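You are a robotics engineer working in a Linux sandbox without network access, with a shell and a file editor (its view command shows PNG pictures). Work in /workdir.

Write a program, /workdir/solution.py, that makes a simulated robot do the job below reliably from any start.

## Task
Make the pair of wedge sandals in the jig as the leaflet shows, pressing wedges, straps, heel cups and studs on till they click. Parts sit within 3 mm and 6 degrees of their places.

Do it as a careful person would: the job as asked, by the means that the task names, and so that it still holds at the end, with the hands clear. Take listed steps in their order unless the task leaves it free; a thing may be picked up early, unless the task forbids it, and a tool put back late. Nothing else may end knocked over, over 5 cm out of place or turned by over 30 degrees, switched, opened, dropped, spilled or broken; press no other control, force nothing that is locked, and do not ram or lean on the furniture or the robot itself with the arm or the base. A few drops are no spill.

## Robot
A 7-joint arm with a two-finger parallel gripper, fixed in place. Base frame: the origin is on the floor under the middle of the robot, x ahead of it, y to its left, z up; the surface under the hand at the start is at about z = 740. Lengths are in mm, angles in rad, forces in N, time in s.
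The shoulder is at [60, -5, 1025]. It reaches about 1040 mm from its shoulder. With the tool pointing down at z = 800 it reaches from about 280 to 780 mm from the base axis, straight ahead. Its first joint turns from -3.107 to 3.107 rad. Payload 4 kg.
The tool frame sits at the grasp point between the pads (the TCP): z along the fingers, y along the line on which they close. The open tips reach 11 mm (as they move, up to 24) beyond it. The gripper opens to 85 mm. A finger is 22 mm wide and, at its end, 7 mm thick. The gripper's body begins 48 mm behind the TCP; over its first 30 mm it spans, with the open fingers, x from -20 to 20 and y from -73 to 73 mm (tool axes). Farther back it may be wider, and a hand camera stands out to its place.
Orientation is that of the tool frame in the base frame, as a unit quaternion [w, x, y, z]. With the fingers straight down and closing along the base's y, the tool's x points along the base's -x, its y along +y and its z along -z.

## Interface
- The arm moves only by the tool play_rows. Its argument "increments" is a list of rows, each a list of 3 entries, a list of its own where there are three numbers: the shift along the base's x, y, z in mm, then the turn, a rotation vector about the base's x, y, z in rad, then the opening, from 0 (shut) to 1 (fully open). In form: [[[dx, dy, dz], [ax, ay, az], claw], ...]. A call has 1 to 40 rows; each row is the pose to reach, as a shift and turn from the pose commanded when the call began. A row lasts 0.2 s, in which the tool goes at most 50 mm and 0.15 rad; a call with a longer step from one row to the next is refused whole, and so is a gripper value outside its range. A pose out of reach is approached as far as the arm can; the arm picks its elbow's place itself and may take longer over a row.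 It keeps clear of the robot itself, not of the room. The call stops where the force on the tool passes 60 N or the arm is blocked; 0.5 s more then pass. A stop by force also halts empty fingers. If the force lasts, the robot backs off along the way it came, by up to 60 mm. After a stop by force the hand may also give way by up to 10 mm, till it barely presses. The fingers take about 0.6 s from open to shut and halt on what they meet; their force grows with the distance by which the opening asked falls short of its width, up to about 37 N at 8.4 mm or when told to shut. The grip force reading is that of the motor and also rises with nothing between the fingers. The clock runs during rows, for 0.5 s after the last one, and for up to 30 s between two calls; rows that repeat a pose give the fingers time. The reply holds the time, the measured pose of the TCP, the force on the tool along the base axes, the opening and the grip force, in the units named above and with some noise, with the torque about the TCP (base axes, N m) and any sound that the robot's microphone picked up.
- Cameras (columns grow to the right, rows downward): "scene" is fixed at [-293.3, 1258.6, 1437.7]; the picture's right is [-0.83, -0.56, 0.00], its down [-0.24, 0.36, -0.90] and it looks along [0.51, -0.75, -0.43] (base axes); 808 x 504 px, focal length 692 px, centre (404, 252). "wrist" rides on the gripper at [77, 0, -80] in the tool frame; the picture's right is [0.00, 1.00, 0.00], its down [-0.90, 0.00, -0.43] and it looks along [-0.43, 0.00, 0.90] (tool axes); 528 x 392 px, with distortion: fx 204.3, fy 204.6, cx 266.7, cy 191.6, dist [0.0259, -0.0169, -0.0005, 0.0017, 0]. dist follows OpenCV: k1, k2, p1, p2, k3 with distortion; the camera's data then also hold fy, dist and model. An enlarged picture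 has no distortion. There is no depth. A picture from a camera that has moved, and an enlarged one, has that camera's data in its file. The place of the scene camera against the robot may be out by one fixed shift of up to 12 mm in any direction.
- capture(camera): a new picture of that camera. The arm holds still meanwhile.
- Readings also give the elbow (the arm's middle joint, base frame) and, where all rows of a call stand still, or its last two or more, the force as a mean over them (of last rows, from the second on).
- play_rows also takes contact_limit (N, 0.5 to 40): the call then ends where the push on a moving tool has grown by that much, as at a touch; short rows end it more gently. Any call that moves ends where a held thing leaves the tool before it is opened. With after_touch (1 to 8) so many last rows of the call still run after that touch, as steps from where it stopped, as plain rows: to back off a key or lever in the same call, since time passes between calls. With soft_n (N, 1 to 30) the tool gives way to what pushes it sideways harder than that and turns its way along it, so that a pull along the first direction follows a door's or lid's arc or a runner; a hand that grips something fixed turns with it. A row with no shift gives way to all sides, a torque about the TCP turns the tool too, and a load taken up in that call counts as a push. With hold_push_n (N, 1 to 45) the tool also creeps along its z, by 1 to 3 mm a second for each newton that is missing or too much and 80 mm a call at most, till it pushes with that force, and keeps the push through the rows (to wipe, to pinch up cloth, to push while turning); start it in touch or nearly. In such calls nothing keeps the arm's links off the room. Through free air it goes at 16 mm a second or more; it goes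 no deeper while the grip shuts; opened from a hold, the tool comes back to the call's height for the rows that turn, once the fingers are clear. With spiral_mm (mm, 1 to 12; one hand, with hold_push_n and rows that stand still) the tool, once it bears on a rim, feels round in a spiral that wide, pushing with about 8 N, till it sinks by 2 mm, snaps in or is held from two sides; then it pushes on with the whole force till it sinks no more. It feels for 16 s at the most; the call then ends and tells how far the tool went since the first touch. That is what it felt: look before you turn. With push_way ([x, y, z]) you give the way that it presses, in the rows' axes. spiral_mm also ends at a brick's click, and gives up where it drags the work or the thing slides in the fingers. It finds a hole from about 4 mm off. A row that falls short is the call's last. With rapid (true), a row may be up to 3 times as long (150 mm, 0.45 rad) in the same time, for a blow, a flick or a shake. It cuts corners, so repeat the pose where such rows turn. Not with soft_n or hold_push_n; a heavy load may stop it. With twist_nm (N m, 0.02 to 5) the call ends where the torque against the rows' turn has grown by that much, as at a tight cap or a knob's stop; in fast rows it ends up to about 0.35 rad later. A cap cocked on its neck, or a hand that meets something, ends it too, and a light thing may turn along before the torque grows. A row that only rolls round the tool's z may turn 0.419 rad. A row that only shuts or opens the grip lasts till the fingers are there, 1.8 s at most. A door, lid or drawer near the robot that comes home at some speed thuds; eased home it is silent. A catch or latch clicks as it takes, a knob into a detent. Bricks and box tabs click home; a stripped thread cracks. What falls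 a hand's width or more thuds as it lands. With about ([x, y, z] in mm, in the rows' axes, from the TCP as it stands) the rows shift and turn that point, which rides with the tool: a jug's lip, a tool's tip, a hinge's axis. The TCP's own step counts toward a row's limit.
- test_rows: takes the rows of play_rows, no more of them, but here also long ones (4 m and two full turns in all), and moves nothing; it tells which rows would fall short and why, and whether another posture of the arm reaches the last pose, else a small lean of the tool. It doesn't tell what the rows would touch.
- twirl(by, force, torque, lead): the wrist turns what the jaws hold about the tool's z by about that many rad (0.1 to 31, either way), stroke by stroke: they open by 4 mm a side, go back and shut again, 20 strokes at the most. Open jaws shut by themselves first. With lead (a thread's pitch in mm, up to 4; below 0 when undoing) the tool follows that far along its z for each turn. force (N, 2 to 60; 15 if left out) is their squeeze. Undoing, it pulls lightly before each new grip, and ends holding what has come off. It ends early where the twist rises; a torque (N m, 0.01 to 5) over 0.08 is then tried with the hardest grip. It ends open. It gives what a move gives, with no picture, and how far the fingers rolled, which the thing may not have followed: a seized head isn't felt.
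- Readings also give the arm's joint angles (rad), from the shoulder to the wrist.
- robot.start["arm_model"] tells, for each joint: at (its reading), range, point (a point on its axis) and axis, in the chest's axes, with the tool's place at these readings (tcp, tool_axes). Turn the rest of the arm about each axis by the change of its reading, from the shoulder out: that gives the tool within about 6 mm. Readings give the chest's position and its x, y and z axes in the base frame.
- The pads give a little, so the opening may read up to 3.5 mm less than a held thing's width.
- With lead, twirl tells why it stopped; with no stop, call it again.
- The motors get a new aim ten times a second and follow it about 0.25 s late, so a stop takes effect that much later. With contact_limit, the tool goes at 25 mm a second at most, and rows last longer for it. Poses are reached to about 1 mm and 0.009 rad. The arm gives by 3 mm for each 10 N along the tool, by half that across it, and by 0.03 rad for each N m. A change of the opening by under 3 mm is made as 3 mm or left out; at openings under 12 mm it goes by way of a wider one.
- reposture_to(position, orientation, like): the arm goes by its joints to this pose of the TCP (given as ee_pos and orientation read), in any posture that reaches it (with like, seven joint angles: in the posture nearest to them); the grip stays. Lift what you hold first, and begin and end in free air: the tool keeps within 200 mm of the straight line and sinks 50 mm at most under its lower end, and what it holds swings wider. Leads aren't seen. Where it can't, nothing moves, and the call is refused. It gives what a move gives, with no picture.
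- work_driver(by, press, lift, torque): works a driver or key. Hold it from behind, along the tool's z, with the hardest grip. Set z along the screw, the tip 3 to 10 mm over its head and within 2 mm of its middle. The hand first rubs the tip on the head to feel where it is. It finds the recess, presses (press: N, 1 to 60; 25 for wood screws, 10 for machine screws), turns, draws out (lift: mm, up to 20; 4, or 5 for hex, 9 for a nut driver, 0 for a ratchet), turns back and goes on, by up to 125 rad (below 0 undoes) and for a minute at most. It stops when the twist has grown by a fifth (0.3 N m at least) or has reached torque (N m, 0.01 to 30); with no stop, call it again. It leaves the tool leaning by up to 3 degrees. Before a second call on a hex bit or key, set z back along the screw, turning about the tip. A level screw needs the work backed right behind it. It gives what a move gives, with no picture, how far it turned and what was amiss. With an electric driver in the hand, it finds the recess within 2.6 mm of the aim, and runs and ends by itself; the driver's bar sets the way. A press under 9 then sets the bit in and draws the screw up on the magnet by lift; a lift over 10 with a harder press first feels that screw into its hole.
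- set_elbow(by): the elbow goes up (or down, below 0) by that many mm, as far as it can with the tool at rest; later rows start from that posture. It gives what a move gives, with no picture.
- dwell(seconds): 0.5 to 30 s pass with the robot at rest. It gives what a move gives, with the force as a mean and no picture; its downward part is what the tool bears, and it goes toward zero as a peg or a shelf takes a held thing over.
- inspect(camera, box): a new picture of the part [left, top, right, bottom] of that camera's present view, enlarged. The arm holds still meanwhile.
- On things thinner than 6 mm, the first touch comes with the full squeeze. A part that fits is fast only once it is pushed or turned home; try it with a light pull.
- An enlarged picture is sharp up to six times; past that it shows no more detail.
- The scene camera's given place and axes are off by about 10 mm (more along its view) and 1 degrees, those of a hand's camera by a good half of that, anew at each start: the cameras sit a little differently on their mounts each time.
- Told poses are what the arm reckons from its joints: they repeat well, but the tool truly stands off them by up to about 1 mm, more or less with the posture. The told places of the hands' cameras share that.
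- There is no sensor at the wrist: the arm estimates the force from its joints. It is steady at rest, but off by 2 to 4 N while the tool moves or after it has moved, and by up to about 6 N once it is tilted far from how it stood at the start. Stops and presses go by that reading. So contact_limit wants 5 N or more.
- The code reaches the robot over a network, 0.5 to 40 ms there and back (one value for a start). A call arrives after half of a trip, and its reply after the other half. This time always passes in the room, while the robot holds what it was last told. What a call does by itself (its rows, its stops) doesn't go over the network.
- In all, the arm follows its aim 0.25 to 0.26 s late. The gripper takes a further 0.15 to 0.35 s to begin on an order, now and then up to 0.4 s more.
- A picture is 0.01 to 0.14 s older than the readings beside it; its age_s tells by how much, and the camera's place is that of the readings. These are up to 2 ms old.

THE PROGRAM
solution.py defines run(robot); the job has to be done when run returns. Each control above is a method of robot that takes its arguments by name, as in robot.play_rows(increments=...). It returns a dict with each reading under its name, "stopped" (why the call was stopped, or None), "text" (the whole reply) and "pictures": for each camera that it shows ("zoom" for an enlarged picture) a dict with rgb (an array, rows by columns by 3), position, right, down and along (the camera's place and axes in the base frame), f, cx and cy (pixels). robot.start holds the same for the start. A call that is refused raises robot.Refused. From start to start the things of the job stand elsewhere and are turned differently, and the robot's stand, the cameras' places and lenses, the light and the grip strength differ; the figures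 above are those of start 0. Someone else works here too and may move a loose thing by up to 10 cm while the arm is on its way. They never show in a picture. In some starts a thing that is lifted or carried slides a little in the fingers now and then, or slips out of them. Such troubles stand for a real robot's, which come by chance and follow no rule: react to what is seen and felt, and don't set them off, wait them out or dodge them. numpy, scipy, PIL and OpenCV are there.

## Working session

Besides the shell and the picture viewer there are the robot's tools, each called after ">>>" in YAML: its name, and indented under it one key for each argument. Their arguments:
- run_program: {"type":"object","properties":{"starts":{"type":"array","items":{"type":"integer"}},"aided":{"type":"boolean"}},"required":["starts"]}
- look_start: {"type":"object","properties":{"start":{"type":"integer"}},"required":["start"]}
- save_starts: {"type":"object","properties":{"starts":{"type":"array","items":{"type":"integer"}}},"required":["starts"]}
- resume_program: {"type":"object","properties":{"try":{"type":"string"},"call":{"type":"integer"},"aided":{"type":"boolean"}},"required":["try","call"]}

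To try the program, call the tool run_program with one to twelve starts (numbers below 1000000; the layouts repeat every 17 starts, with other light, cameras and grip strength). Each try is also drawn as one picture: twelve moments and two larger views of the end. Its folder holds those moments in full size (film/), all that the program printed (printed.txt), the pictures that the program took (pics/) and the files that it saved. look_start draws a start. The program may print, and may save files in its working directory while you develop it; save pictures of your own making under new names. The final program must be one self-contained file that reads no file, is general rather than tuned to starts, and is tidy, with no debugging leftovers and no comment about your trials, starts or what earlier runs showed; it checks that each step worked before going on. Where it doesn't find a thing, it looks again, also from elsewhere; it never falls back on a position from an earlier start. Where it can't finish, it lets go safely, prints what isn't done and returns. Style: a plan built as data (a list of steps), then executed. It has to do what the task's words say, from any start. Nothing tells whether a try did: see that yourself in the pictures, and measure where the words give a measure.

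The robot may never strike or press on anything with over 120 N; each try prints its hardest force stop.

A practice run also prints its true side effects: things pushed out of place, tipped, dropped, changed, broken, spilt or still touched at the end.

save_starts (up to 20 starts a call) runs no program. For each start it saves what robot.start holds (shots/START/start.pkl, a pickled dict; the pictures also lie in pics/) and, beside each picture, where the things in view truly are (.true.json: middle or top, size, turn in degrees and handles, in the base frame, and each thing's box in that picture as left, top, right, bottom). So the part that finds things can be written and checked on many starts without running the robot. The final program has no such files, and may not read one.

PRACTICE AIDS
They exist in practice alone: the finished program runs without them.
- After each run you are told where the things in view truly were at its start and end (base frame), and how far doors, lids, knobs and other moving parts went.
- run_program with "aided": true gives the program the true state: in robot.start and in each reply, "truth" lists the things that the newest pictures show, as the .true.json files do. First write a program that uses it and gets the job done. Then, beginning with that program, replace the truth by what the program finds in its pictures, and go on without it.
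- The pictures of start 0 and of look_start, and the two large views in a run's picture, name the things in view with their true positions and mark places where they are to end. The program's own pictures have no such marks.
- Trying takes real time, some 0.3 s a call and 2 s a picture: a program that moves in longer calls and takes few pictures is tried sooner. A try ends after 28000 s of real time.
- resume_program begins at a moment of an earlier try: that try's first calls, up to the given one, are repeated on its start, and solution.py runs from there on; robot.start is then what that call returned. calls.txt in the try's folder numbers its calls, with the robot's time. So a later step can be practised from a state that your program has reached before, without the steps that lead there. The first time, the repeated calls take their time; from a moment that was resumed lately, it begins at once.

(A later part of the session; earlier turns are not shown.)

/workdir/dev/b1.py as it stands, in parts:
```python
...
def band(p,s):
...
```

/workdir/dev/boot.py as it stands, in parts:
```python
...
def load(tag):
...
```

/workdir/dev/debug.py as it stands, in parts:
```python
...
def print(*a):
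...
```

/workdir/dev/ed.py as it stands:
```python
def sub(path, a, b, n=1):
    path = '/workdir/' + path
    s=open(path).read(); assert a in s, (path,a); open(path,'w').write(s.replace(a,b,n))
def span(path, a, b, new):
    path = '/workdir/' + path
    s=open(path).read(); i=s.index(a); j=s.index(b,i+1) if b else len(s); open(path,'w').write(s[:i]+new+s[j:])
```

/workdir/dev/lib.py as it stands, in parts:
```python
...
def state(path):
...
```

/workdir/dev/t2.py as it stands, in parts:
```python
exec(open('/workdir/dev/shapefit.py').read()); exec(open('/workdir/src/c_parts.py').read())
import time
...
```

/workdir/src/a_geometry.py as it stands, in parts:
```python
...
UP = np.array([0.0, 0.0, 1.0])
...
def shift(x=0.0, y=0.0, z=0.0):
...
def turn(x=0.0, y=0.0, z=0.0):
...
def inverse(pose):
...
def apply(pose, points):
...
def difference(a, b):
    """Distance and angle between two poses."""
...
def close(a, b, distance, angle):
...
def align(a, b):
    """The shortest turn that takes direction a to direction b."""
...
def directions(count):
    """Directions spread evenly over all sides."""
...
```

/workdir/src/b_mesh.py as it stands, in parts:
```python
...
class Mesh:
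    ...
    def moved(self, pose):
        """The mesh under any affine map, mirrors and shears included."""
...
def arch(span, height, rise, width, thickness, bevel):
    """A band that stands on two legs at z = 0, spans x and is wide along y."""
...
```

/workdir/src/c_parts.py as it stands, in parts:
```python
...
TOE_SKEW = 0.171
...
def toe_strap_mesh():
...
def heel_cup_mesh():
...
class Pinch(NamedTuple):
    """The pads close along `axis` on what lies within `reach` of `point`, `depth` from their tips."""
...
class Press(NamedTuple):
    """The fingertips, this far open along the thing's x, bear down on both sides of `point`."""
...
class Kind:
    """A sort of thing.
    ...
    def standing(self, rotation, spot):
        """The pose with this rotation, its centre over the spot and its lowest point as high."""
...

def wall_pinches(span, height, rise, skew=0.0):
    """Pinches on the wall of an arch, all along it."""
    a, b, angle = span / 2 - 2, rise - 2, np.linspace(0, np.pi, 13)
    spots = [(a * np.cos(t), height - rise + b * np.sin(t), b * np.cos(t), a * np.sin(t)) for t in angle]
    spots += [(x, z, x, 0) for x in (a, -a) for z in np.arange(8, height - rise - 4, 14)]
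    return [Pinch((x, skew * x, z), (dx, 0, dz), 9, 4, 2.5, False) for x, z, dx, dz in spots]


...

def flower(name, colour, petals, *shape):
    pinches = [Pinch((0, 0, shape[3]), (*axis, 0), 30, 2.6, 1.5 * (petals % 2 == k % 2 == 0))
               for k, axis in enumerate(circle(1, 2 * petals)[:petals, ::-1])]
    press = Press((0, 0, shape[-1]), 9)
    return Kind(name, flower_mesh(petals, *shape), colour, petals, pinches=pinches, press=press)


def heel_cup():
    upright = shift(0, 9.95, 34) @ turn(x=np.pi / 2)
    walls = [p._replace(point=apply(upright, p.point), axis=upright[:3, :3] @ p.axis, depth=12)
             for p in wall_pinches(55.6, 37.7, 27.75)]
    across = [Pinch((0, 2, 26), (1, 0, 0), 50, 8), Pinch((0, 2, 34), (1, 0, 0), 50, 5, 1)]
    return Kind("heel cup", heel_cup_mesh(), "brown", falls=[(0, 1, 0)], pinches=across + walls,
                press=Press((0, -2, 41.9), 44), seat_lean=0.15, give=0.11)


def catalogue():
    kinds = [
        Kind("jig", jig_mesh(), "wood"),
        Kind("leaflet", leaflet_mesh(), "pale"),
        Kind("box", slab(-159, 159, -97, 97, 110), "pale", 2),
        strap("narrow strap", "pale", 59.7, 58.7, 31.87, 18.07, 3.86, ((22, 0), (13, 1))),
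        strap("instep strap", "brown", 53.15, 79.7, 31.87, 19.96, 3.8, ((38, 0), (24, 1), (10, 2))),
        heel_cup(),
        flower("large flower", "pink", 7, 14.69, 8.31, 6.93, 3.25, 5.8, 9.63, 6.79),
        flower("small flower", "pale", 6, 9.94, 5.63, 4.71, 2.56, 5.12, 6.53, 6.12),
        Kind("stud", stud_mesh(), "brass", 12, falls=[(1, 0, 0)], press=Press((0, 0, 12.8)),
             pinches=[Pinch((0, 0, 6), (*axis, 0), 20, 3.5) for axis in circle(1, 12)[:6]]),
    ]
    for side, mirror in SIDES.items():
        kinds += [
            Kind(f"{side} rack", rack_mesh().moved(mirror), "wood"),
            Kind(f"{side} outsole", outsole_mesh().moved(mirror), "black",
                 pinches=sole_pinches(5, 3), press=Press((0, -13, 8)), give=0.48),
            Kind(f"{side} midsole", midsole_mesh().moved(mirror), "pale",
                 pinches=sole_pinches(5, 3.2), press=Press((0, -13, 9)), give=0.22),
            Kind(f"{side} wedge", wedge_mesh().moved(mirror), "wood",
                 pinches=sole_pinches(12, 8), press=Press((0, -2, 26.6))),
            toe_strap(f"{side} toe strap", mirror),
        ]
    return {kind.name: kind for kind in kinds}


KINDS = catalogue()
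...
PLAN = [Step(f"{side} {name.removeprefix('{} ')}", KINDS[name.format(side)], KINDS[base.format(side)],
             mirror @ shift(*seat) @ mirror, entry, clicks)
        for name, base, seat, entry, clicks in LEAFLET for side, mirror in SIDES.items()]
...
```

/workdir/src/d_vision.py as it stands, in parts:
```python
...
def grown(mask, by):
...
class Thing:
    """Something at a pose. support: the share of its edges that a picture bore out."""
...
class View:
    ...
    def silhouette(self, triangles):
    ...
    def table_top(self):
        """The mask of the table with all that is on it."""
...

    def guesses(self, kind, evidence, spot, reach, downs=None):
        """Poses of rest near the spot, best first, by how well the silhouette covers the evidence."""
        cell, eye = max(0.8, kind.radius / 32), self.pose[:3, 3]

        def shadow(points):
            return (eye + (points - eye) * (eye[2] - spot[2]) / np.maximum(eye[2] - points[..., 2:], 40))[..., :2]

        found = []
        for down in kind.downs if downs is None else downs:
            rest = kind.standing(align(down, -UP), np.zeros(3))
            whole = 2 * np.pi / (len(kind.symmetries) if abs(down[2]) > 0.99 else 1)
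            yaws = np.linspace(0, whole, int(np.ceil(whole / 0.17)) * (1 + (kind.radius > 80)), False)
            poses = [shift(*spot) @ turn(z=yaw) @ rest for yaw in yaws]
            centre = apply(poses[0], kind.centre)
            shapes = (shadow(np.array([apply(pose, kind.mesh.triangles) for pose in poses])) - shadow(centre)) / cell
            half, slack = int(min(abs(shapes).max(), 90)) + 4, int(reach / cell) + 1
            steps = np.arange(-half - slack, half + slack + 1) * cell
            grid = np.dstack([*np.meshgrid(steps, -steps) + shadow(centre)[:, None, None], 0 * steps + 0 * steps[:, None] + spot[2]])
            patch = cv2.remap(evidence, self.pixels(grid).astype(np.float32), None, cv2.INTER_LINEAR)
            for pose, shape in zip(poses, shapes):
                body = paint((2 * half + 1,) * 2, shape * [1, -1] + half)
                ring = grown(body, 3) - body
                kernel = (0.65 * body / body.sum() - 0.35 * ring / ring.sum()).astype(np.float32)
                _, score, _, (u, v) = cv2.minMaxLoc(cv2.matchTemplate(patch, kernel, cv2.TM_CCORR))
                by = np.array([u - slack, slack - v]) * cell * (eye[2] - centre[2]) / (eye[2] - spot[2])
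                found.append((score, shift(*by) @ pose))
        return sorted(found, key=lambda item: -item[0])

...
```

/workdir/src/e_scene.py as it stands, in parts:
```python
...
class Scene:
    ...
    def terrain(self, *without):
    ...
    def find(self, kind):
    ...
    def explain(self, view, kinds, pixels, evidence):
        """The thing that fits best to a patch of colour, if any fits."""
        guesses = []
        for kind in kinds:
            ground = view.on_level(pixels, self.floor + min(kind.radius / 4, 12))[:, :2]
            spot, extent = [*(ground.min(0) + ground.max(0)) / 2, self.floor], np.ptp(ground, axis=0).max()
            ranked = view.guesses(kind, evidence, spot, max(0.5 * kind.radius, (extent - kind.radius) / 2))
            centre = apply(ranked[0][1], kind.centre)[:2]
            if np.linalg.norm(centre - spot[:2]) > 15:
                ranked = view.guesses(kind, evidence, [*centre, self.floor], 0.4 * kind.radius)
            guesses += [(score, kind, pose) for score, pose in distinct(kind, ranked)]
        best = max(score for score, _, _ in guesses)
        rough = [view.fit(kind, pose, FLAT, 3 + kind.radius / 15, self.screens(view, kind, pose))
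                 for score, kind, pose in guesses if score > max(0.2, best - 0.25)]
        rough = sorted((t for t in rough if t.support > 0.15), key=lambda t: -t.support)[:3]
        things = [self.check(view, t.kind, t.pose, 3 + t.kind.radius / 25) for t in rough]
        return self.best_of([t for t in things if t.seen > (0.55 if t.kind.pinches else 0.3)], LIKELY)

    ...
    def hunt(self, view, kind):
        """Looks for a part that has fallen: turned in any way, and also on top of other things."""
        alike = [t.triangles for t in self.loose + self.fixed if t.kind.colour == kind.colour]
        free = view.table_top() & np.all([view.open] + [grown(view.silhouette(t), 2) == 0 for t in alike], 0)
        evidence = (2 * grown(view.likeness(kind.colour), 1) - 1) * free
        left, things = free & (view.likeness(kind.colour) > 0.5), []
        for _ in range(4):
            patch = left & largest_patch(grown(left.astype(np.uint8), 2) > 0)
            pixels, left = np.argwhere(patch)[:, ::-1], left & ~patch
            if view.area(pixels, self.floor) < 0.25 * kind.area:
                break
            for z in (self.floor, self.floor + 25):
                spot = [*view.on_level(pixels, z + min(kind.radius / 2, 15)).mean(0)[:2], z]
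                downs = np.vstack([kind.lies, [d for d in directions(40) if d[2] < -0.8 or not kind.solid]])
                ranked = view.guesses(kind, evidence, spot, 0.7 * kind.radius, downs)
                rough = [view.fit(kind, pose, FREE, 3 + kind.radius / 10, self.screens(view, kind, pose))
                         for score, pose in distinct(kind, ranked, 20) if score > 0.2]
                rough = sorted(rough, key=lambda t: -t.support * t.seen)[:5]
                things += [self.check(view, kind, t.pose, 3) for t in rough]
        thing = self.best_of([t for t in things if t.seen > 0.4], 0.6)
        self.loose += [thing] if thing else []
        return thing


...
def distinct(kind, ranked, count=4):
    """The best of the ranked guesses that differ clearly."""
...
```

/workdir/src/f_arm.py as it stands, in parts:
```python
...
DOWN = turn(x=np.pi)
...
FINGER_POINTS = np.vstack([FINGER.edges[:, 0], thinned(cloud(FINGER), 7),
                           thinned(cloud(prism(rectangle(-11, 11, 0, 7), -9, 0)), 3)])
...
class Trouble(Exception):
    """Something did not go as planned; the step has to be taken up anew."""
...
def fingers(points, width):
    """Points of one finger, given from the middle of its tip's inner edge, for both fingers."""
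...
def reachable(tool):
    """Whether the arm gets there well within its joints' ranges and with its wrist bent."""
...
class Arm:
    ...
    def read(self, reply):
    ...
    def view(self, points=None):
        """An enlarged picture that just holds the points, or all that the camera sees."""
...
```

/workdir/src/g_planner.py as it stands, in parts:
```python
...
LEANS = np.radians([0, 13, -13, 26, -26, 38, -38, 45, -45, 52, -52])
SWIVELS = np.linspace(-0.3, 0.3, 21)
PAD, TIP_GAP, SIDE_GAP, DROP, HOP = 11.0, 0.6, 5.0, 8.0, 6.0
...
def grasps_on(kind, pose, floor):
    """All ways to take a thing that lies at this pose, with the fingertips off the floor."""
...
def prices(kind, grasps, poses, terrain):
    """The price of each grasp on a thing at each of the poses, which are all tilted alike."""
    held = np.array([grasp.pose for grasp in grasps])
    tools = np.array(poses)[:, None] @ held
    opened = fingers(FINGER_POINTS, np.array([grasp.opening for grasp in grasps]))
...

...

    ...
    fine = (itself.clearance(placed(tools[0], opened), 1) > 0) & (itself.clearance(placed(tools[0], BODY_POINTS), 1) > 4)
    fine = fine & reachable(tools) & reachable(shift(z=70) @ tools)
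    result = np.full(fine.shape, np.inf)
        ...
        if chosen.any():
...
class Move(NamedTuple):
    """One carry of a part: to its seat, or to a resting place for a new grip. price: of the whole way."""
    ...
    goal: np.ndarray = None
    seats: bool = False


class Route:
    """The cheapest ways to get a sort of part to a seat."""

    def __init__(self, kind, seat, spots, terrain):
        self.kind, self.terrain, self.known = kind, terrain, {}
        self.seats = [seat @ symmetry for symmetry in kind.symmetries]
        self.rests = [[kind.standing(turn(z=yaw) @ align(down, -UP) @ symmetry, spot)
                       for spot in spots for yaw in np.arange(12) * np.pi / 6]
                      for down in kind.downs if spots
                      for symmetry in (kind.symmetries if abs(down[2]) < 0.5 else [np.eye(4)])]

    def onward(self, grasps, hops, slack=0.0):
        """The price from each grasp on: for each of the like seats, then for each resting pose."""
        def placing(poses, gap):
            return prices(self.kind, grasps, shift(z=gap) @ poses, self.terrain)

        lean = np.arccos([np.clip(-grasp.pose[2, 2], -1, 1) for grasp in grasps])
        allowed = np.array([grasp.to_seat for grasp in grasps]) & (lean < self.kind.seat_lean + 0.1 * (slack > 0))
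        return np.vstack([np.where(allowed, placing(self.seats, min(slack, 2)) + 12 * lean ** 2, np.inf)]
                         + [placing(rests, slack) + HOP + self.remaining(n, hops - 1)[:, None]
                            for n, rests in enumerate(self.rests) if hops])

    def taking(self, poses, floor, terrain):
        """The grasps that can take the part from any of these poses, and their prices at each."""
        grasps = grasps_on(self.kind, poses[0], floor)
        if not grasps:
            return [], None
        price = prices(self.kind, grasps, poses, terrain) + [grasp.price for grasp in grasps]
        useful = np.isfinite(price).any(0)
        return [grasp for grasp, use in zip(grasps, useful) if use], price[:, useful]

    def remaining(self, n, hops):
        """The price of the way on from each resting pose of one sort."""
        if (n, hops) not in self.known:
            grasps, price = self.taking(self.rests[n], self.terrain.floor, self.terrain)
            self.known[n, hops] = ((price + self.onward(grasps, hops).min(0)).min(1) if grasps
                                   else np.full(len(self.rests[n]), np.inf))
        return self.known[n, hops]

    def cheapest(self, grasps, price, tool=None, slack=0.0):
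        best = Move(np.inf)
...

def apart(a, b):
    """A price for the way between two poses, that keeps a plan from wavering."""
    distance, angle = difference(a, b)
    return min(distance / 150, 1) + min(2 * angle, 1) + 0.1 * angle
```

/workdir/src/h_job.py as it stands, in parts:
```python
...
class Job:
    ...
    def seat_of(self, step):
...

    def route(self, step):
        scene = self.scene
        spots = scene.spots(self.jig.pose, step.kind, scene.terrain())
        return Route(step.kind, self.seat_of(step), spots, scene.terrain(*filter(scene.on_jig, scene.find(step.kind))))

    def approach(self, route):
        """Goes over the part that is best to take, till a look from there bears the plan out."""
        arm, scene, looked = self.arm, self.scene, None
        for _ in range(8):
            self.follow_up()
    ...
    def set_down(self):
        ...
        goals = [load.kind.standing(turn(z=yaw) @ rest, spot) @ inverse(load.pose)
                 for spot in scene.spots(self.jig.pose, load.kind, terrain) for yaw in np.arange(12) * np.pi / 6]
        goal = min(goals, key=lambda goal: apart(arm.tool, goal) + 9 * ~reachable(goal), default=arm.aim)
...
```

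View /workdir/tmp/a.png

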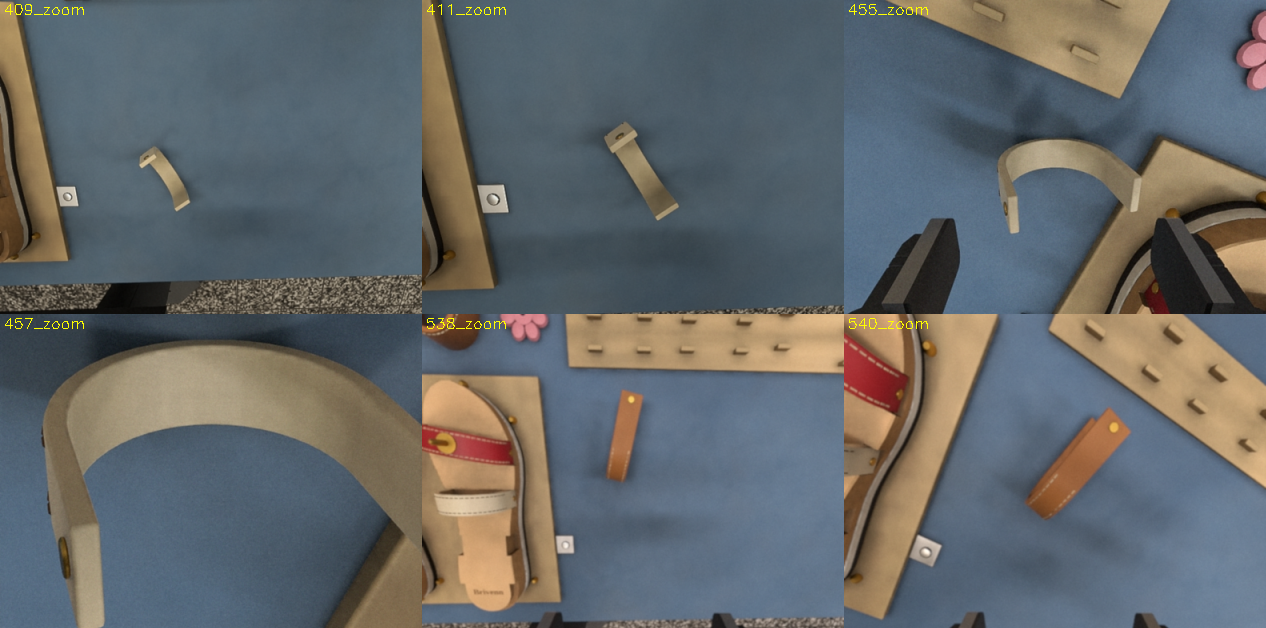

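```bash
cd /workdir
cat > dev/t20.py <<'EOF'
exec(open('/workdir/dev/lib.py').read())
D=directions(20000); tree=cKDTree(D); nb=tree.query(D,12)[1]
for name in ('left toe strap','narrow strap','instep strap','heel cup','stud','large flower','left wedge'):
    k=KINDS[name]; T=k.mesh.triangles
    v=np.einsum('ni,ni->n',T[:,0],np.cross(T[:,1],T[:,2]))/6; com=(v[:,None]*T.sum(1)/4).sum(0)/v.sum()
    h=((k.corners-com)@D.T).max(0)
    nxt=nb[np.arange(len(D)),np.argmin(h[nb],1)]
    for _ in range(12): nxt=nxt[nxt]
    ids,c=np.unique(nxt,return_counts=True); groups=[]
    for i,n in sorted(zip(ids,c),key=lambda x:h[x[0]]):
        for g in groups:
            if D[g[0]]@D[i]>0.96: g[1]+=n; break
        else: groups.append([i,n])
    print(name,'com',com)
    for i,n in groups:
        if n>60: print('   down',D[i],f'h={h[i]:.1f} share={n/len(D):.2f}')
EOF
python3 dev/t20.py
```

```text
left toe strap com [ 0.    0.   27.95]
   down [-0.17  0.99  0.01] h=11.0 share=0.37
   down [ 0.18 -0.98  0.02] h=11.2 share=0.36
   down [-0.75  0.01  0.66] h=24.7 share=0.08
   down [ 0.75 -0.05  0.66] h=24.8 share=0.07
   down [0.56 0.44 0.7 ] h=26.1 share=0.02
   down [-0.58 -0.41  0.7 ] h=26.2 share=0.01
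   down [ 0.  0. -1.] h=27.9 share=0.07
   down [ 0.05 -0.29 -0.96] h=30.0 share=0.02
   down [-0.05  0.31 -0.95] h=30.0 share=0.00
narrow strap com [-0.    0.   33.66]
   down [-0.01 -1.    0.01] h=9.3 share=0.36
   down [-0.    1.    0.01] h=9.4 share=0.35
   down [-0.07 -0.    1.  ] h=25.0 share=0.03
   down [0.22 0.   0.98] h=25.1 share=0.02
   down [-0.39  0.    0.92] h=25.2 share=0.09
   down [ 0.53 -0.    0.84] h=25.5 share=0.08
   down [ 0.  0. -1.] h=33.7 share=0.05
   down [-0.    0.39 -0.92] h=34.6 share=0.01
   down [-0.   -0.38 -0.93] h=34.6 share=0.01
instep strap com [-0.   -0.   43.93]
   down [-0.01 -1.    0.01] h=10.4 share=0.35
   down [-0.    1.    0.01] h=10.5 share=0.36
   down [-1.    0.    0.01] h=26.6 share=0.11
   down [1.   0.01 0.02] h=26.7 share=0.12
   down [-0.93 -0.37  0.  ] h=28.2 share=0.01
   down [-0.95  0.32  0.  ] h=28.2 share=0.00
   down [ 0.93 -0.36  0.  ] h=28.2 share=0.00
   down [-0.13  0.    0.99] h=35.6 share=0.01
   down [ 0.  0. -1.] h=43.9 share=0.03
heel cup com [  0.   -12.22  20.95]
   down [-0.06 -1.    0.  ] h=15.5 share=0.14
   down [ 0.23 -0.97 -0.  ] h=15.8 share=0.20
   down [-0.52 -0.85 -0.  ] h=17.3 share=0.16
   down [0. 0. 1.] h=20.9 share=0.16
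   down [ 0.  0. -1.] h=21.0 share=0.13
   down [-0.01  1.   -0.01] h=22.5 share=0.16
   down [ 0.    0.53 -0.85] h=29.5 share=0.03
   down [0.85 0.52 0.  ] h=35.4 share=0.01
   down [-0.83  0.56 -0.  ] h=35.5 share=0.01
stud com [-0.   -0.    5.84]
   down [ 0.  0. -1.] h=5.8 share=0.19
   down [0. 0. 1.] h=7.0 share=0.14
   down [-0.99  0.11  0.  ] h=7.4 share=0.04
   down [ 0.36  0.93 -0.  ] h=7.4 share=0.04
   down [0.81 0.59 0.  ] h=7.4 share=0.06
   down [-0.78  0.63  0.  ] h=7.4 share=0.06
   down [ 0.15 -0.99  0.  ] h=7.4 share=0.04
   down [-0.4  -0.92  0.  ] h=7.4 share=0.06
   down [ 0.99 -0.15  0.  ] h=7.4 share=0.06
   down [ 0.8  -0.59 -0.  ] h=7.4 share=0.03
   down [-0.11  0.99  0.  ] h=7.4 share=0.03
   down [-0.93 -0.37  0.  ] h=7.4 share=0.03
   down [-0.78 -0.62 -0.  ] h=7.4 share=0.02
   down [ 0.6 -0.8  0. ] h=7.4 share=0.02
   down [-0.4   0.92 -0.  ] h=7.4 share=0.02
   down [0.98 0.2  0.  ] h=7.4 share=0.01
   down [-0.34  0.82  0.47] h=7.9 share=0.02
   down [-0.7  -0.54  0.47] h=7.9 share=0.02
   down [0.88 0.11 0.47] h=7.9 share=0.02
   down [ 0.7  -0.54  0.47] h=7.9 share=0.02
   down [0.33 0.82 0.47] h=7.9 share=0.02
   down [-0.87  0.11  0.47] h=7.9 share=0.02
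   down [ 0.12 -0.87  0.47] h=7.9 share=0.02
   down [0.69 0.54 0.48] h=7.9 share=0.01
   down [-0.7   0.52  0.48] h=7.9 share=0.01
   down [-0.32 -0.82  0.48] h=7.9 share=0.01
large flower com [0.   0.   3.06]
   down [ 0.  0. -1.] h=3.1 share=0.50
   down [0. 0. 1.] h=3.7 share=0.49
left wedge com [ -1.71 -14.42  11.74]
   down [ 0.  0. -1.] h=11.0 share=0.44
   down [0.   0.09 1.  ] h=19.1 share=0.34
   down [0.69 0.03 0.72] h=34.8 share=0.07
   down [-1.   -0.08  0.01] h=35.2 share=0.06
   down [ 1.   -0.09 -0.02] h=35.5 share=0.03
   down [-0.96 -0.06 -0.28] h=36.3 share=0.01
   down [ 0.92 -0.08 -0.39] h=36.6 share=0.02
   down [ 0.96 -0.06  0.28] h=37.6 share=0.02
```

```bash
cd /workdir; cat > tmp/e.py <<'EOF'
exec(open('/workdir/dev/ed.py').read())
span('src/c_parts.py','def wall_pinches(','def flower(name','''def band(span, height, rise):
    """Places all along the band of an arch, as x and z, with the direction through it."""
    a, b, angle = span / 2 - 2, rise - 2, np.linspace(0, np.pi, 13)
    bow = [(a * np.cos(t), height - rise + b * np.sin(t), (b * np.cos(t), 0, a * np.sin(t))) for t in angle]
    return bow + [(x, z, (x, 0, 0)) for x in (a, -a) for z in np.arange(8, height - rise - 4, 14)]


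def band_pinches(span, height, rise, skew=0.0):
    """Pinches on the faces of a strap's band and across its edges, to turn it over."""
    places = band(span, height, rise)
    return ([Pinch((x, skew * x, z), through, 9, 4, 2.5, False) for x, z, through in places]
            + [Pinch((x, skew * x, z), (-skew, 1, 0), 30, 7, 4, False) for x, z, _ in places[::2]])


def strap(name, colour, span, height, rise, width, thickness, grips):
    legs = [Pinch((0, 0, z), (1, 0, 0), 50, 4, price) for z, price in grips]
    crown = [Pinch((0, 0, height - 2), (0, 1, 0), 30, 7, 4)]
    return Kind(name, arch(span, height, rise, width, thickness, 0.5), colour, turns=2,
                downs=(-UP, (0, -1, 0)), falls=((1, 0, 0), (0.3, 0, 0.95)), seat_lean=0.15,
                pinches=legs + crown + band_pinches(span, height, rise), press=Press((0, 0, height)))


def toe_strap(name, mirror):
    """Its legs are too short to hold in the notches, so it goes to its seat by its crown."""
    skew = TOE_SKEW * mirror[0, 0]
    legs = [Pinch((0, 0, z), (1, 0, 0), 50, 4, price, False) for z, price in ((12.5, 0), (14.5, 2))]
    crown = [Pinch((0, 0, 41.7), (-skew, 1, 0), 30, 7)]
    return Kind(name, toe_strap_mesh().moved(mirror), "red", turns=2,
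                downs=(-UP, (skew, -1, 0)), falls=[(0.75, 0, 0.66)], seat_lean=0.15,
                pinches=legs + crown + band_pinches(75.4, 43.6, 31.7, skew), press=Press((0, 0, 44.6), 9))


''')
span('src/c_parts.py','def heel_cup():','def catalogue','''def heel_cup():
    walls = [Pinch((x, 9.95 - z, 34), (dx, -dz, 0), 9, 12, 2.5, False)
             for x, z, (dx, _, dz) in band(55.6, 37.7, 27.75)]
    across = [Pinch((0, 2, 26), (1, 0, 0), 50, 8), Pinch((0, 2, 34), (1, 0, 0), 50, 5, 1)]
    return Kind("heel cup", heel_cup_mesh(), "brown", falls=((0, 1, 0), (0, -1, 0)), seat_lean=0.15,
                pinches=across + walls, press=Press((0, -2, 41.9), 44), give=0.11)


''')
sub('src/d_vision.py','for down in kind.downs if downs is None else downs:','for down in [*kind.lies, *tilts]:')
sub('src/d_vision.py','def guesses(self, kind, evidence, spot, reach, downs=None):','def guesses(self, kind, evidence, spot, reach, tilts=()):')
sub('src/e_scene.py','''                downs = np.vstack([kind.lies, [d for d in directions(40) if d[2] < -0.8 or not kind.solid]])
                ranked = view.guesses(kind, evidence, spot, 0.7 * kind.radius, downs)
''','''                tilts = [down for down in directions(40) if down[2] < -0.8 or not kind.solid]
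                ranked = view.guesses(kind, evidence, spot, 0.7 * kind.radius, tilts)
''')
sub('src/e_scene.py','for score, pose in distinct(kind, ranked)]','for score, pose in distinct(kind, ranked, 3 + len(kind.lies))]')
sub('src/e_scene.py','''        alike = [t.triangles for t in self.loose + self.fixed if t.kind.colour == kind.colour]
        free = view.table_top() & np.all([view.open] + [grown(view.silhouette(t), 2) == 0 for t in alike], 0)
''','''        free = np.ones(view.shape, bool)
        for thing in sorted(self.fixed + self.loose, key=lambda t: t.pose[2, 3] if t.kind.pinches else 0):
            alike = thing.kind.colour == kind.colour
            free[grown(view.silhouette(thing.triangles), 2 * alike) > 0] = not alike
        free &= view.table_top()
''')
sub('src/e_scene.py','< 0.25 * kind.area','< 0.15 * kind.area')
sub('src/e_scene.py','for z in (self.floor, self.floor + 25):','for z in self.floor + np.array([0, 25, 55]):')
span('src/g_planner.py','class Route:','def apart(','''class Route:
    """The cheapest ways to get a sort of part to one of some like seats, by way of free spots."""

    def __init__(self, kind, seats, spots, terrain):
        self.kind, self.seats, self.spots, self.terrain, self.known = kind, seats, spots, terrain, {}
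        self.rests = [self.around(align(down, -UP) @ symmetry) for down in kind.downs if spots
                      for symmetry in (kind.symmetries if abs(down[2]) < 0.5 else [np.eye(4)])]
        self.rest_grasps = [grasps_on(kind, poses[0], terrain.floor) for poses in self.rests]

    def around(self, rotation):
        """The part tilted like this, on each spot and facing each way."""
        return [self.kind.standing(turn(z=yaw) @ rotation, spot) for spot in self.spots for yaw in YAWS]

    def placing(self, grasps, poses, gap):
        return prices(self.kind, grasps, shift(z=gap) @ poses, self.terrain)

    def taking(self, grasps, poses, terrain):
        """Those grasps that can take the part from any of the poses, and their prices at each."""
        if not grasps:
            return [], None
        price = prices(self.kind, grasps, poses, terrain) + [grasp.price for grasp in grasps]
        useful = np.isfinite(price).any(0)
        return [grasp for grasp, use in zip(grasps, useful) if use], price[:, useful]

    def onward(self, grasps, hops, slack=0.0):
        """The price from each grasp on: for each of the seats, then for each resting pose."""
        lean = np.arccos([np.clip(-grasp.pose[2, 2], -1, 1) for grasp in grasps])
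        allowed = np.array([grasp.to_seat for grasp in grasps]) & (lean < self.kind.seat_lean + 0.1 * (slack > 0))
        seating = self.placing(grasps, self.seats, min(slack, 2)) + 12 * lean ** 2
        resting = [self.placing(grasps, poses, slack) + HOP + self.remaining(n, hops - 1)[:, None]
                   for n, poses in enumerate(self.rests) if hops]
        return np.vstack([np.where(allowed, seating, np.inf)] + resting)

    def remaining(self, n, hops):
        """The price of the way on from each resting pose of one sort."""
        if (n, hops) not in self.known:
            grasps, price = self.taking(self.rest_grasps[n], self.rests[n], self.terrain)
            self.known[n, hops] = ((price + self.onward(grasps, hops).min(0)).min(1) if grasps
                                   else np.full(len(self.rests[n]), np.inf))
        return self.known[n, hops]

    def choice(self, grasps, goals, total, origin):
        """The best move by a table of prices; a goal far from the part's present pose costs more."""
        total = total + [[apart(origin, goal)] for goal in goals[:len(total)]]
        row, n = np.unravel_index(np.argmin(total), total.shape)
        return Move(total[row, n], grasps[n], goals[row], any(goals[row] is seat for seat in self.seats))

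    def cheapest(self, grasps, price, origin, slack):
        best, goals = NO_MOVE, sum(self.rests, self.seats)
        for hops in range(3):
            if best.price - price.min() > hops * HOP:
                move = self.choice(grasps, goals, price + self.onward(grasps, hops, slack), origin)
                best = move if move.price < best.price else best
        return best

    def tumble(self, grasps, price, origin):
        """A move that leaves the part as near to a proper rest as a grip allows, to tip over into it."""
        proper = np.vstack([apply(symmetry, self.kind.downs) for symmetry in self.kind.symmetries])
        for down in sorted([*proper, *directions(150)], key=lambda down: -max(proper @ down)):
            goals = self.around(align(down, -UP))
            total = price + 10 * HOP + self.placing(grasps, goals, DROP) if goals else np.inf
            if np.isfinite(total).any():
                return self.choice(grasps, goals, total, origin)
        return NO_MOVE

    def from_pose(self, pose, floor, terrain, tool):
        """The first move for a part that lies somewhere; if need be, one that ends with a small drop."""
        own = grasps_on(self.kind, pose, floor)
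        for slack, offered in ((0, own), (0, sum(self.rest_grasps, own)), (DROP, sum(self.rest_grasps, own))):
            grasps, price = self.taking(offered, [pose], terrain)
            if grasps:
                price = price + [2 * slack + apart(tool, pose @ grasp.pose) for grasp in grasps]
                move = self.cheapest(grasps, price, pose, slack)
                if move.grasp:
                    return move
        return self.tumble(grasps, price, pose) if grasps else NO_MOVE

    def from_hand(self, planned, load, tool):
        """The next move for a part in the hand; the grasp as planned stands in for one that is near it."""
        held, pose = planned._replace(pose=inverse(load.pose)), tool @ load.pose
        tries = [(planned, 0.0), (held, 2.0)][::1 if close(held.pose, planned.pose, 3, 0.12) else -1]
        for grasp, slack in tries + [(held, DROP + 2)]:
            move = self.cheapest([grasp], np.zeros(1), pose, slack)
            if move.grasp:
                return move._replace(grasp=held)
        move = self.tumble([held], np.zeros(1), pose)
        if not move.grasp:
            raise Trouble("there is nowhere to put the part")
        return move


''')
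sub('src/g_planner.py','''    seats: bool = False

''','''    seats: bool = False


NO_MOVE = Move(np.inf)

''')
sub('src/g_planner.py','SWIVELS =','YAWS = np.arange(12) * np.pi / 6\nSWIVELS =')
sub('src/g_planner.py','return min(distance / 150, 1) + min(2 * angle, 1) + 0.1 * angle','return min(distance / 150, 1) + min(2 * angle, 1) + distance / 1000 + 0.1 * angle')
span('src/h_job.py','    def route(self, step):','    def approach(','''    def route(self, step):
        """A part that others sit on goes the way round in which their seats are given."""
        scene, kind = self.scene, step.kind
        turns = 1 if any(other.base is kind for other in PLAN) else None
        seats = [self.seat_of(step) @ symmetry for symmetry in kind.symmetries[:turns]]
        spots = scene.spots(self.jig.pose, kind, scene.terrain())
        return Route(kind, seats, spots, scene.terrain(*filter(scene.on_jig, scene.find(kind))))

''')
sub('src/h_job.py','for yaw in np.arange(12) * np.pi / 6]','for yaw in YAWS]')
EOF
python3 tmp/e.py; cat > dev/t21.py <<'EOF'
exec(open('/workdir/dev/lib.py').read())
j=state('runs/034_start16/state_6.pkl'); s=j.scene
s.loose=[t for t in s.loose]
for i in (6,8,10,12,18):
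    j=state(f'runs/034_start16/state_{i}.pkl'); s=j.scene; step=PLAN[i]; k=step.kind
    for down in [*k.lies[len(k.downs):]]+([UP] if k.tiny else []):
      for yaw,at in ((0,(430,-100)),(1.0,(620,-300)),(1.6,(400,450)),(4,(430,-100))):
        t0=time.time(); pose=k.standing(turn(z=yaw)@align(down,-UP),[*at,s.floor]); th=Thing(k,pose); s.loose.append(th); r=j.route(step); out=[]
        for hop in range(5):
            m=r.from_pose(pose,s.floor,s.terrain(th),shift(400,0,900)@DOWN)
            if not m.grasp: out.append('NONE'); break
            rest=k.resting(m.goal,s.floor); tip=np.degrees(difference(rest,m.goal)[1])
            low=apply(m.goal@m.grasp.pose,fingers(FINGER_POINTS,m.grasp.width))[:,2].min()-s.floor
            out.append(f"p{m.price:.0f} w{m.grasp.width:.0f} {np.degrees(np.arccos(-(pose@m.grasp.pose)[2,2].clip(-1,1))):.0f}>{np.degrees(np.arccos(-(m.goal@m.grasp.pose)[2,2].clip(-1,1))):.0f}"+(f" tip{tip:.0f}" if tip>1 else '')+(f" low{low:.0f}" if low<0 else ''))
            if m.seats: break
            pose=rest
        s.loose.remove(th)
        print(k.name[:9],down,out,f'{time.time()-t0:.0f}s')
EOF
python3 dev/t21.py
```

```text
left toe  [0.75 0.   0.66] ['p91 w22 45>75 tip16', 'p5 w22 0>0'] 6s
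left toe  [0.75 0.   0.66] ['p89 w22 15>75 tip44', 'p6 w22 0>0'] 6s
left toe  [0.75 0.   0.66] ['p89 w22 15>75 tip44', 'p11 w22 13>13', 'p5 w22 0>0'] 6s
left toe  [0.75 0.   0.66] ['p91 w22 52>68 tip16', 'p5 w22 0>0'] 6s
narrow st [1. 0. 0.] ['p17 w18 45>45', 'p5 w60 0>0'] 8s
narrow st [1. 0. 0.] ['p18 w18 45>45', 'p5 w60 0>0'] 3s
narrow st [1. 0. 0.] ['p18 w18 26>64', 'p5 w60 0>0'] 3s
narrow st [1. 0. 0.] ['p18 w18 45>45', 'p5 w60 0>0'] 3s
narrow st [0.3  0.   0.95] ['p86 w11 26>53 tip12', 'p13 w60 52>38', 'p5 w60 0>0'] 9s
narrow st [0.3  0.   0.95] ['p88 w11 13>66 tip12', 'p13 w60 52>38', 'p5 w60 0>0'] 10s
narrow st [0.3  0.   0.95] ['p86 w11 26>53 tip12', 'p19 w60 0>0', 'p13 w60 52>38', 'p5 w60 0>0'] 9s
narrow st [0.3  0.   0.95] ['p87 w11 13>64 tip13', 'p13 w60 52>38', 'p3 w60 0>0'] 10s
instep st [1. 0. 0.] ['p17 w20 45>45', 'p5 w53 0>0'] 9s
instep st [1. 0. 0.] ['p18 w20 45>45', 'p5 w53 0>0'] 4s
instep st [1. 0. 0.] ['p19 w20 26>64', 'p5 w53 0>0'] 8s
instep st [1. 0. 0.] ['p18 w20 45>45', 'p5 w53 0>0'] 4s
instep st [0.3  0.   0.95] ['p91 w20 45>84 tip34', 'p5 w53 0>0'] 10s
instep st [0.3  0.   0.95] ['p94 w20 45>92 tip27', 'p5 w53 0>0'] 11s
instep st [0.3  0.   0.95] ['p91 w20 26>93 tip44', 'p5 w53 0>0'] 11s
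instep st [0.3  0.   0.95] ['p91 w20 45>84 tip34', 'p5 w53 0>0'] 11s
heel cup [0. 1. 0.] ['p17 w56 26>64', 'p5 w56 0>0'] 3s
heel cup [0. 1. 0.] ['p89 w56 13>55 tip23', 'p5 w56 0>0'] 3s
heel cup [0. 1. 0.] ['p15 w56 45>45', 'p6 w56 0>0'] 3s
heel cup [0. 1. 0.] ['p16 w56 38>52', 'p5 w56 0>0'] 3s
heel cup [ 0. -1.  0.] ['p14 w56 38>52', 'p5 w56 0>0'] 1s
heel cup [ 0. -1.  0.] ['p85 w56 13>64 tip13', 'p6 w56 0>0'] 3s
heel cup [ 0. -1.  0.] ['p15 w56 26>64', 'p5 w56 0>0'] 2s
heel cup [ 0. -1.  0.] ['p89 w7 0>77 tip13', 'p6 w56 0>0'] 3s
stud [1. 0. 0.] ['p83 w15 26>47 tip21 low-6', 'p4 w15 0>0'] 2s
stud [1. 0. 0.] ['p88 w15 45>37 tip16 low-7', 'p4 w15 0>0'] 2s
stud [1. 0. 0.] ['p83 w15 26>47 tip21 low-6', 'p4 w15 0>0'] 2s
stud [1. 0. 0.] ['p83 w15 38>36 tip21 low-6', 'p4 w15 0>0'] 2s
stud [0. 0. 1.] ['p84 w15 38>50 tip3 low-8', 'p30 w15 52>38 low-7', 'p4 w15 0>0'] 3s
stud [0. 0. 1.] ['p86 w15 52>44 tip7 low-7', 'p82 w15 38>35 tip19 low-5', 'p4 w15 0>0'] 3s
stud [0. 0. 1.] ['p84 w15 38>54 tip2 low-8', 'p30 w15 52>38 low-7', 'p4 w15 0>0'] 3s
stud [0. 0. 1.] ['p85 w15 38>54 tip2 low-8', 'p30 w15 52>38 low-7', 'p4 w15 0>0'] 3s
```

```bash
cd /workdir; cat > tmp/e.py <<'EOF'
exec(open('/workdir/dev/ed.py').read())
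sub('src/g_planner.py','fine = fine & reachable(tools)','fine = fine & (tools[..., 2, 2] < -np.cos(STEEPEST)) & reachable(tools)')
sub('src/g_planner.py','YAWS =','STEEPEST = np.radians(60)\nYAWS =')
sub('src/g_planner.py','directions(150)','directions(300)')
sub('src/c_parts.py','((22, 0), (13, 1))','((22, 0), (13, 1), (5, 4))')
EOF
python3 tmp/e.py; sed -i 's/STEEPEST/MOST_LEAN/g' src/g_planner.py; python3 dev/t21.py; cat dev/t4.py
```

```text
left toe  [0.75 0.   0.66] ['p88 w22 45>56 tip31', 'p6 w22 0>0'] 6s
left toe  [0.75 0.   0.66] ['p91 w22 45>52 tip41', 'p87 w22 27>55 tip51', 'p5 w22 0>0'] 9s
left toe  [0.75 0.   0.66] ['p91 w22 39>56 tip40 low-2', 'p90 w22 39>56 tip40 low-2', 'p90 w22 39>56 tip40 low-2', 'p90 w22 39>56 tip40 low-2', 'p90 w22 39>56 tip40 low-2'] 15s
left toe  [0.75 0.   0.66] ['p89 w22 52>58 tip24', 'p5 w22 0>0'] 6s
narrow st [1. 0. 0.] ['p17 w18 45>45', 'p5 w60 0>0'] 9s
narrow st [1. 0. 0.] ['p18 w18 45>45', 'p5 w60 0>0'] 4s
narrow st [1. 0. 0.] ['p88 w18 26>57 tip11', 'p5 w60 0>0'] 9s
narrow st [1. 0. 0.] ['p18 w18 45>45', 'p5 w60 0>0'] 4s
narrow st [0.3  0.   0.95] ['p89 w60 31>59 tip7', 'p13 w60 52>38', 'p5 w60 0>0'] 10s
narrow st [0.3  0.   0.95] ['p87 w11 13>59 tip19', 'p14 w60 38>52', 'p5 w60 0>0'] 11s
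narrow st [0.3  0.   0.95] ['p86 w11 26>52 tip12', 'p19 w60 0>0', 'p13 w60 52>38', 'p5 w60 0>0'] 10s
narrow st [0.3  0.   0.95] ['p87 w60 22>58 tip19', 'p13 w60 52>38', 'p3 w60 0>0'] 11s
instep st [1. 0. 0.] ['p17 w20 45>45', 'p5 w53 0>0'] 9s
instep st [1. 0. 0.] ['p18 w20 45>45', 'p5 w53 0>0'] 4s
instep st [1. 0. 0.] ['p88 w20 26>57 tip11', 'p11 w53 13>13', 'p5 w53 0>0'] 9s
instep st [1. 0. 0.] ['p18 w20 45>45', 'p5 w53 0>0'] 4s
instep st [0.3  0.   0.95] ['p89 w20 52>60 tip39', 'p17 w20 45>45', 'p5 w53 0>0'] 11s
instep st [0.3  0.   0.95] ['p89 w20 52>60 tip39', 'p17 w20 45>45', 'p5 w53 0>0'] 13s
instep st [0.3  0.   0.95] ['p85 w20 13>17 tip16', 'p85 w20 38>21 tip19', 'p85 w20 38>15 tip16', 'p88 w20 45>58 tip31', 'p19 w20 38>52'] 23s
instep st [0.3  0.   0.95] ['p89 w20 52>60 tip39', 'p17 w20 45>45', 'p5 w53 0>0'] 11s
heel cup [0. 1. 0.] ['p86 w56 26>60 tip7', 'p5 w56 0>0'] 3s
heel cup [0. 1. 0.] ['p89 w56 13>56 tip22', 'p6 w56 0>0'] 4s
heel cup [0. 1. 0.] ['p15 w56 45>45', 'p6 w56 0>0'] 3s
heel cup [0. 1. 0.] ['p16 w56 38>52', 'p5 w56 0>0'] 3s
heel cup [ 0. -1.  0.] ['p14 w56 38>52', 'p5 w56 0>0'] 2s
heel cup [ 0. -1.  0.] ['p84 w56 13>51 tip26', 'p6 w56 0>0'] 3s
heel cup [ 0. -1.  0.] ['p16 w56 38>52', 'p5 w56 0>0'] 3s
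heel cup [ 0. -1.  0.] ['p84 w56 0>59 tip32', 'p5 w56 0>0'] 3s
stud [1. 0. 0.] ['p83 w15 26>52 tip15 low-7', 'p4 w15 0>0'] 2s
stud [1. 0. 0.] ['p88 w15 45>39 tip11 low-7', 'p4 w15 0>0'] 2s
stud [1. 0. 0.] ['p83 w15 26>52 tip15 low-7', 'p4 w15 0>0'] 2s
stud [1. 0. 0.] ['p83 w15 38>40 tip15 low-7', 'p4 w15 0>0'] 2s
stud [0. 0. 1.] ['p85 w15 38>52 tip1 low-8', 'p30 w15 52>38 low-7', 'p4 w15 0>0'] 4s
stud [0. 0. 1.] ['p89 w15 45>43 tip4 low-7', 'p30 w15 52>38 low-7', 'p4 w15 0>0'] 3s
stud [0. 0. 1.] ['p85 w15 52>43 tip5 low-6', 'p82 w15 13>52 tip25 low-3', 'p4 w15 0>0'] 4s
stud [0. 0. 1.] ['p84 w15 38>52 tip1 low-8', 'p30 w15 52>38 low-7', 'p4 w15 0>0'] 3s
import os; os.environ['OPENBLAS_NUM_THREADS']='1'
exec(open('/workdir/dev/lib.py').read()); cv2.setNumThreads(1)
def data(s): return pickle.load(open(sorted(glob.glob(f'/workdir/runs/009_start{s}/log.pkl')+glob.glob(f'/workdir/runs/01[01]_start{s}/log.pkl'))[0],'rb'))
def mkview(e): return View(e['pic'],e['tool']@e['mount'],e['fingers'],e['blue'])
def truths(d):
    T={}
    for e in d['log']:
        for t in e['truth'] or []: T[(t['name'],*t['centre'])]=t
    return list(T.values())
def one(s,show=False):
    d=data(s); sc=Scene(); sc.fixed=[Thing(KINDS['jig'],d['jig'])]; sc.floor=d['floor']; ims=[]; t0=time.process_time()
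    for e in d['log']:
        if e.get('tag')!='survey': continue
        v=mkview(e); sc.update(v,[k for k in KINDS.values() if k.name!='jig'])
        if show: ims.append(draw(v,e['pic']['rgb'],sc.loose)[::-1,::-1] if 0 else draw(v,e['pic']['rgb'],sc.loose))
    out=[f'start {s}: {time.process_time()-t0:.0f}s']; left=list(sc.loose); sup=[]
    for t in truths(d):
        n=t['name'].replace('cork ','').replace('flower stud','stud'); c=[x for x in left if x.kind.name==n and np.linalg.norm(x.centre-t['centre'])<6]
        if c: left.remove(c[0]); sup.append(c[0].support)
        else: out.append(f"  MISSING {n} {t['centre']} tilt {t['tilt']}")
    out[0]+=f' found {len(sup)} minsup {min(sup):.2f}; '+' '.join(f"{x.kind.name}{apply(inverse(d['jig']),x.pose[:3,3])[:2].round()}/{np.degrees(wrap(heading(x.pose)-heading(d['jig']))):.0f}/{x.support:.2f}" for x in left if not x.kind.pinches)
    for k in KINDS.values():
        f=sc.find(k)
        if k.pinches and len(f)!=k.count: out+=[f'  COUNT {k.name} {len(f)}']+['     '+describe(x) for x in f if x in left]
    if show: mont(ims,'/workdir/tmp/a.png',4,scale=.75)
    pickle.dump([(t.kind.name,t.pose,t.support) for t in sc.loose],open(f'/workdir/tmp/scene{s}.pkl','wb'))
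    return '\n'.join(out)
if __name__=='__main__':
    S=[int(a) for a in sys.argv[1:]] or range(17)
    if len(S)==1: print(one(S[0],True))
    else:
        import multiprocessing as mp
        with mp.Pool(2) as p:
            for o in p.imap(one,S): print(o,flush=True)
```

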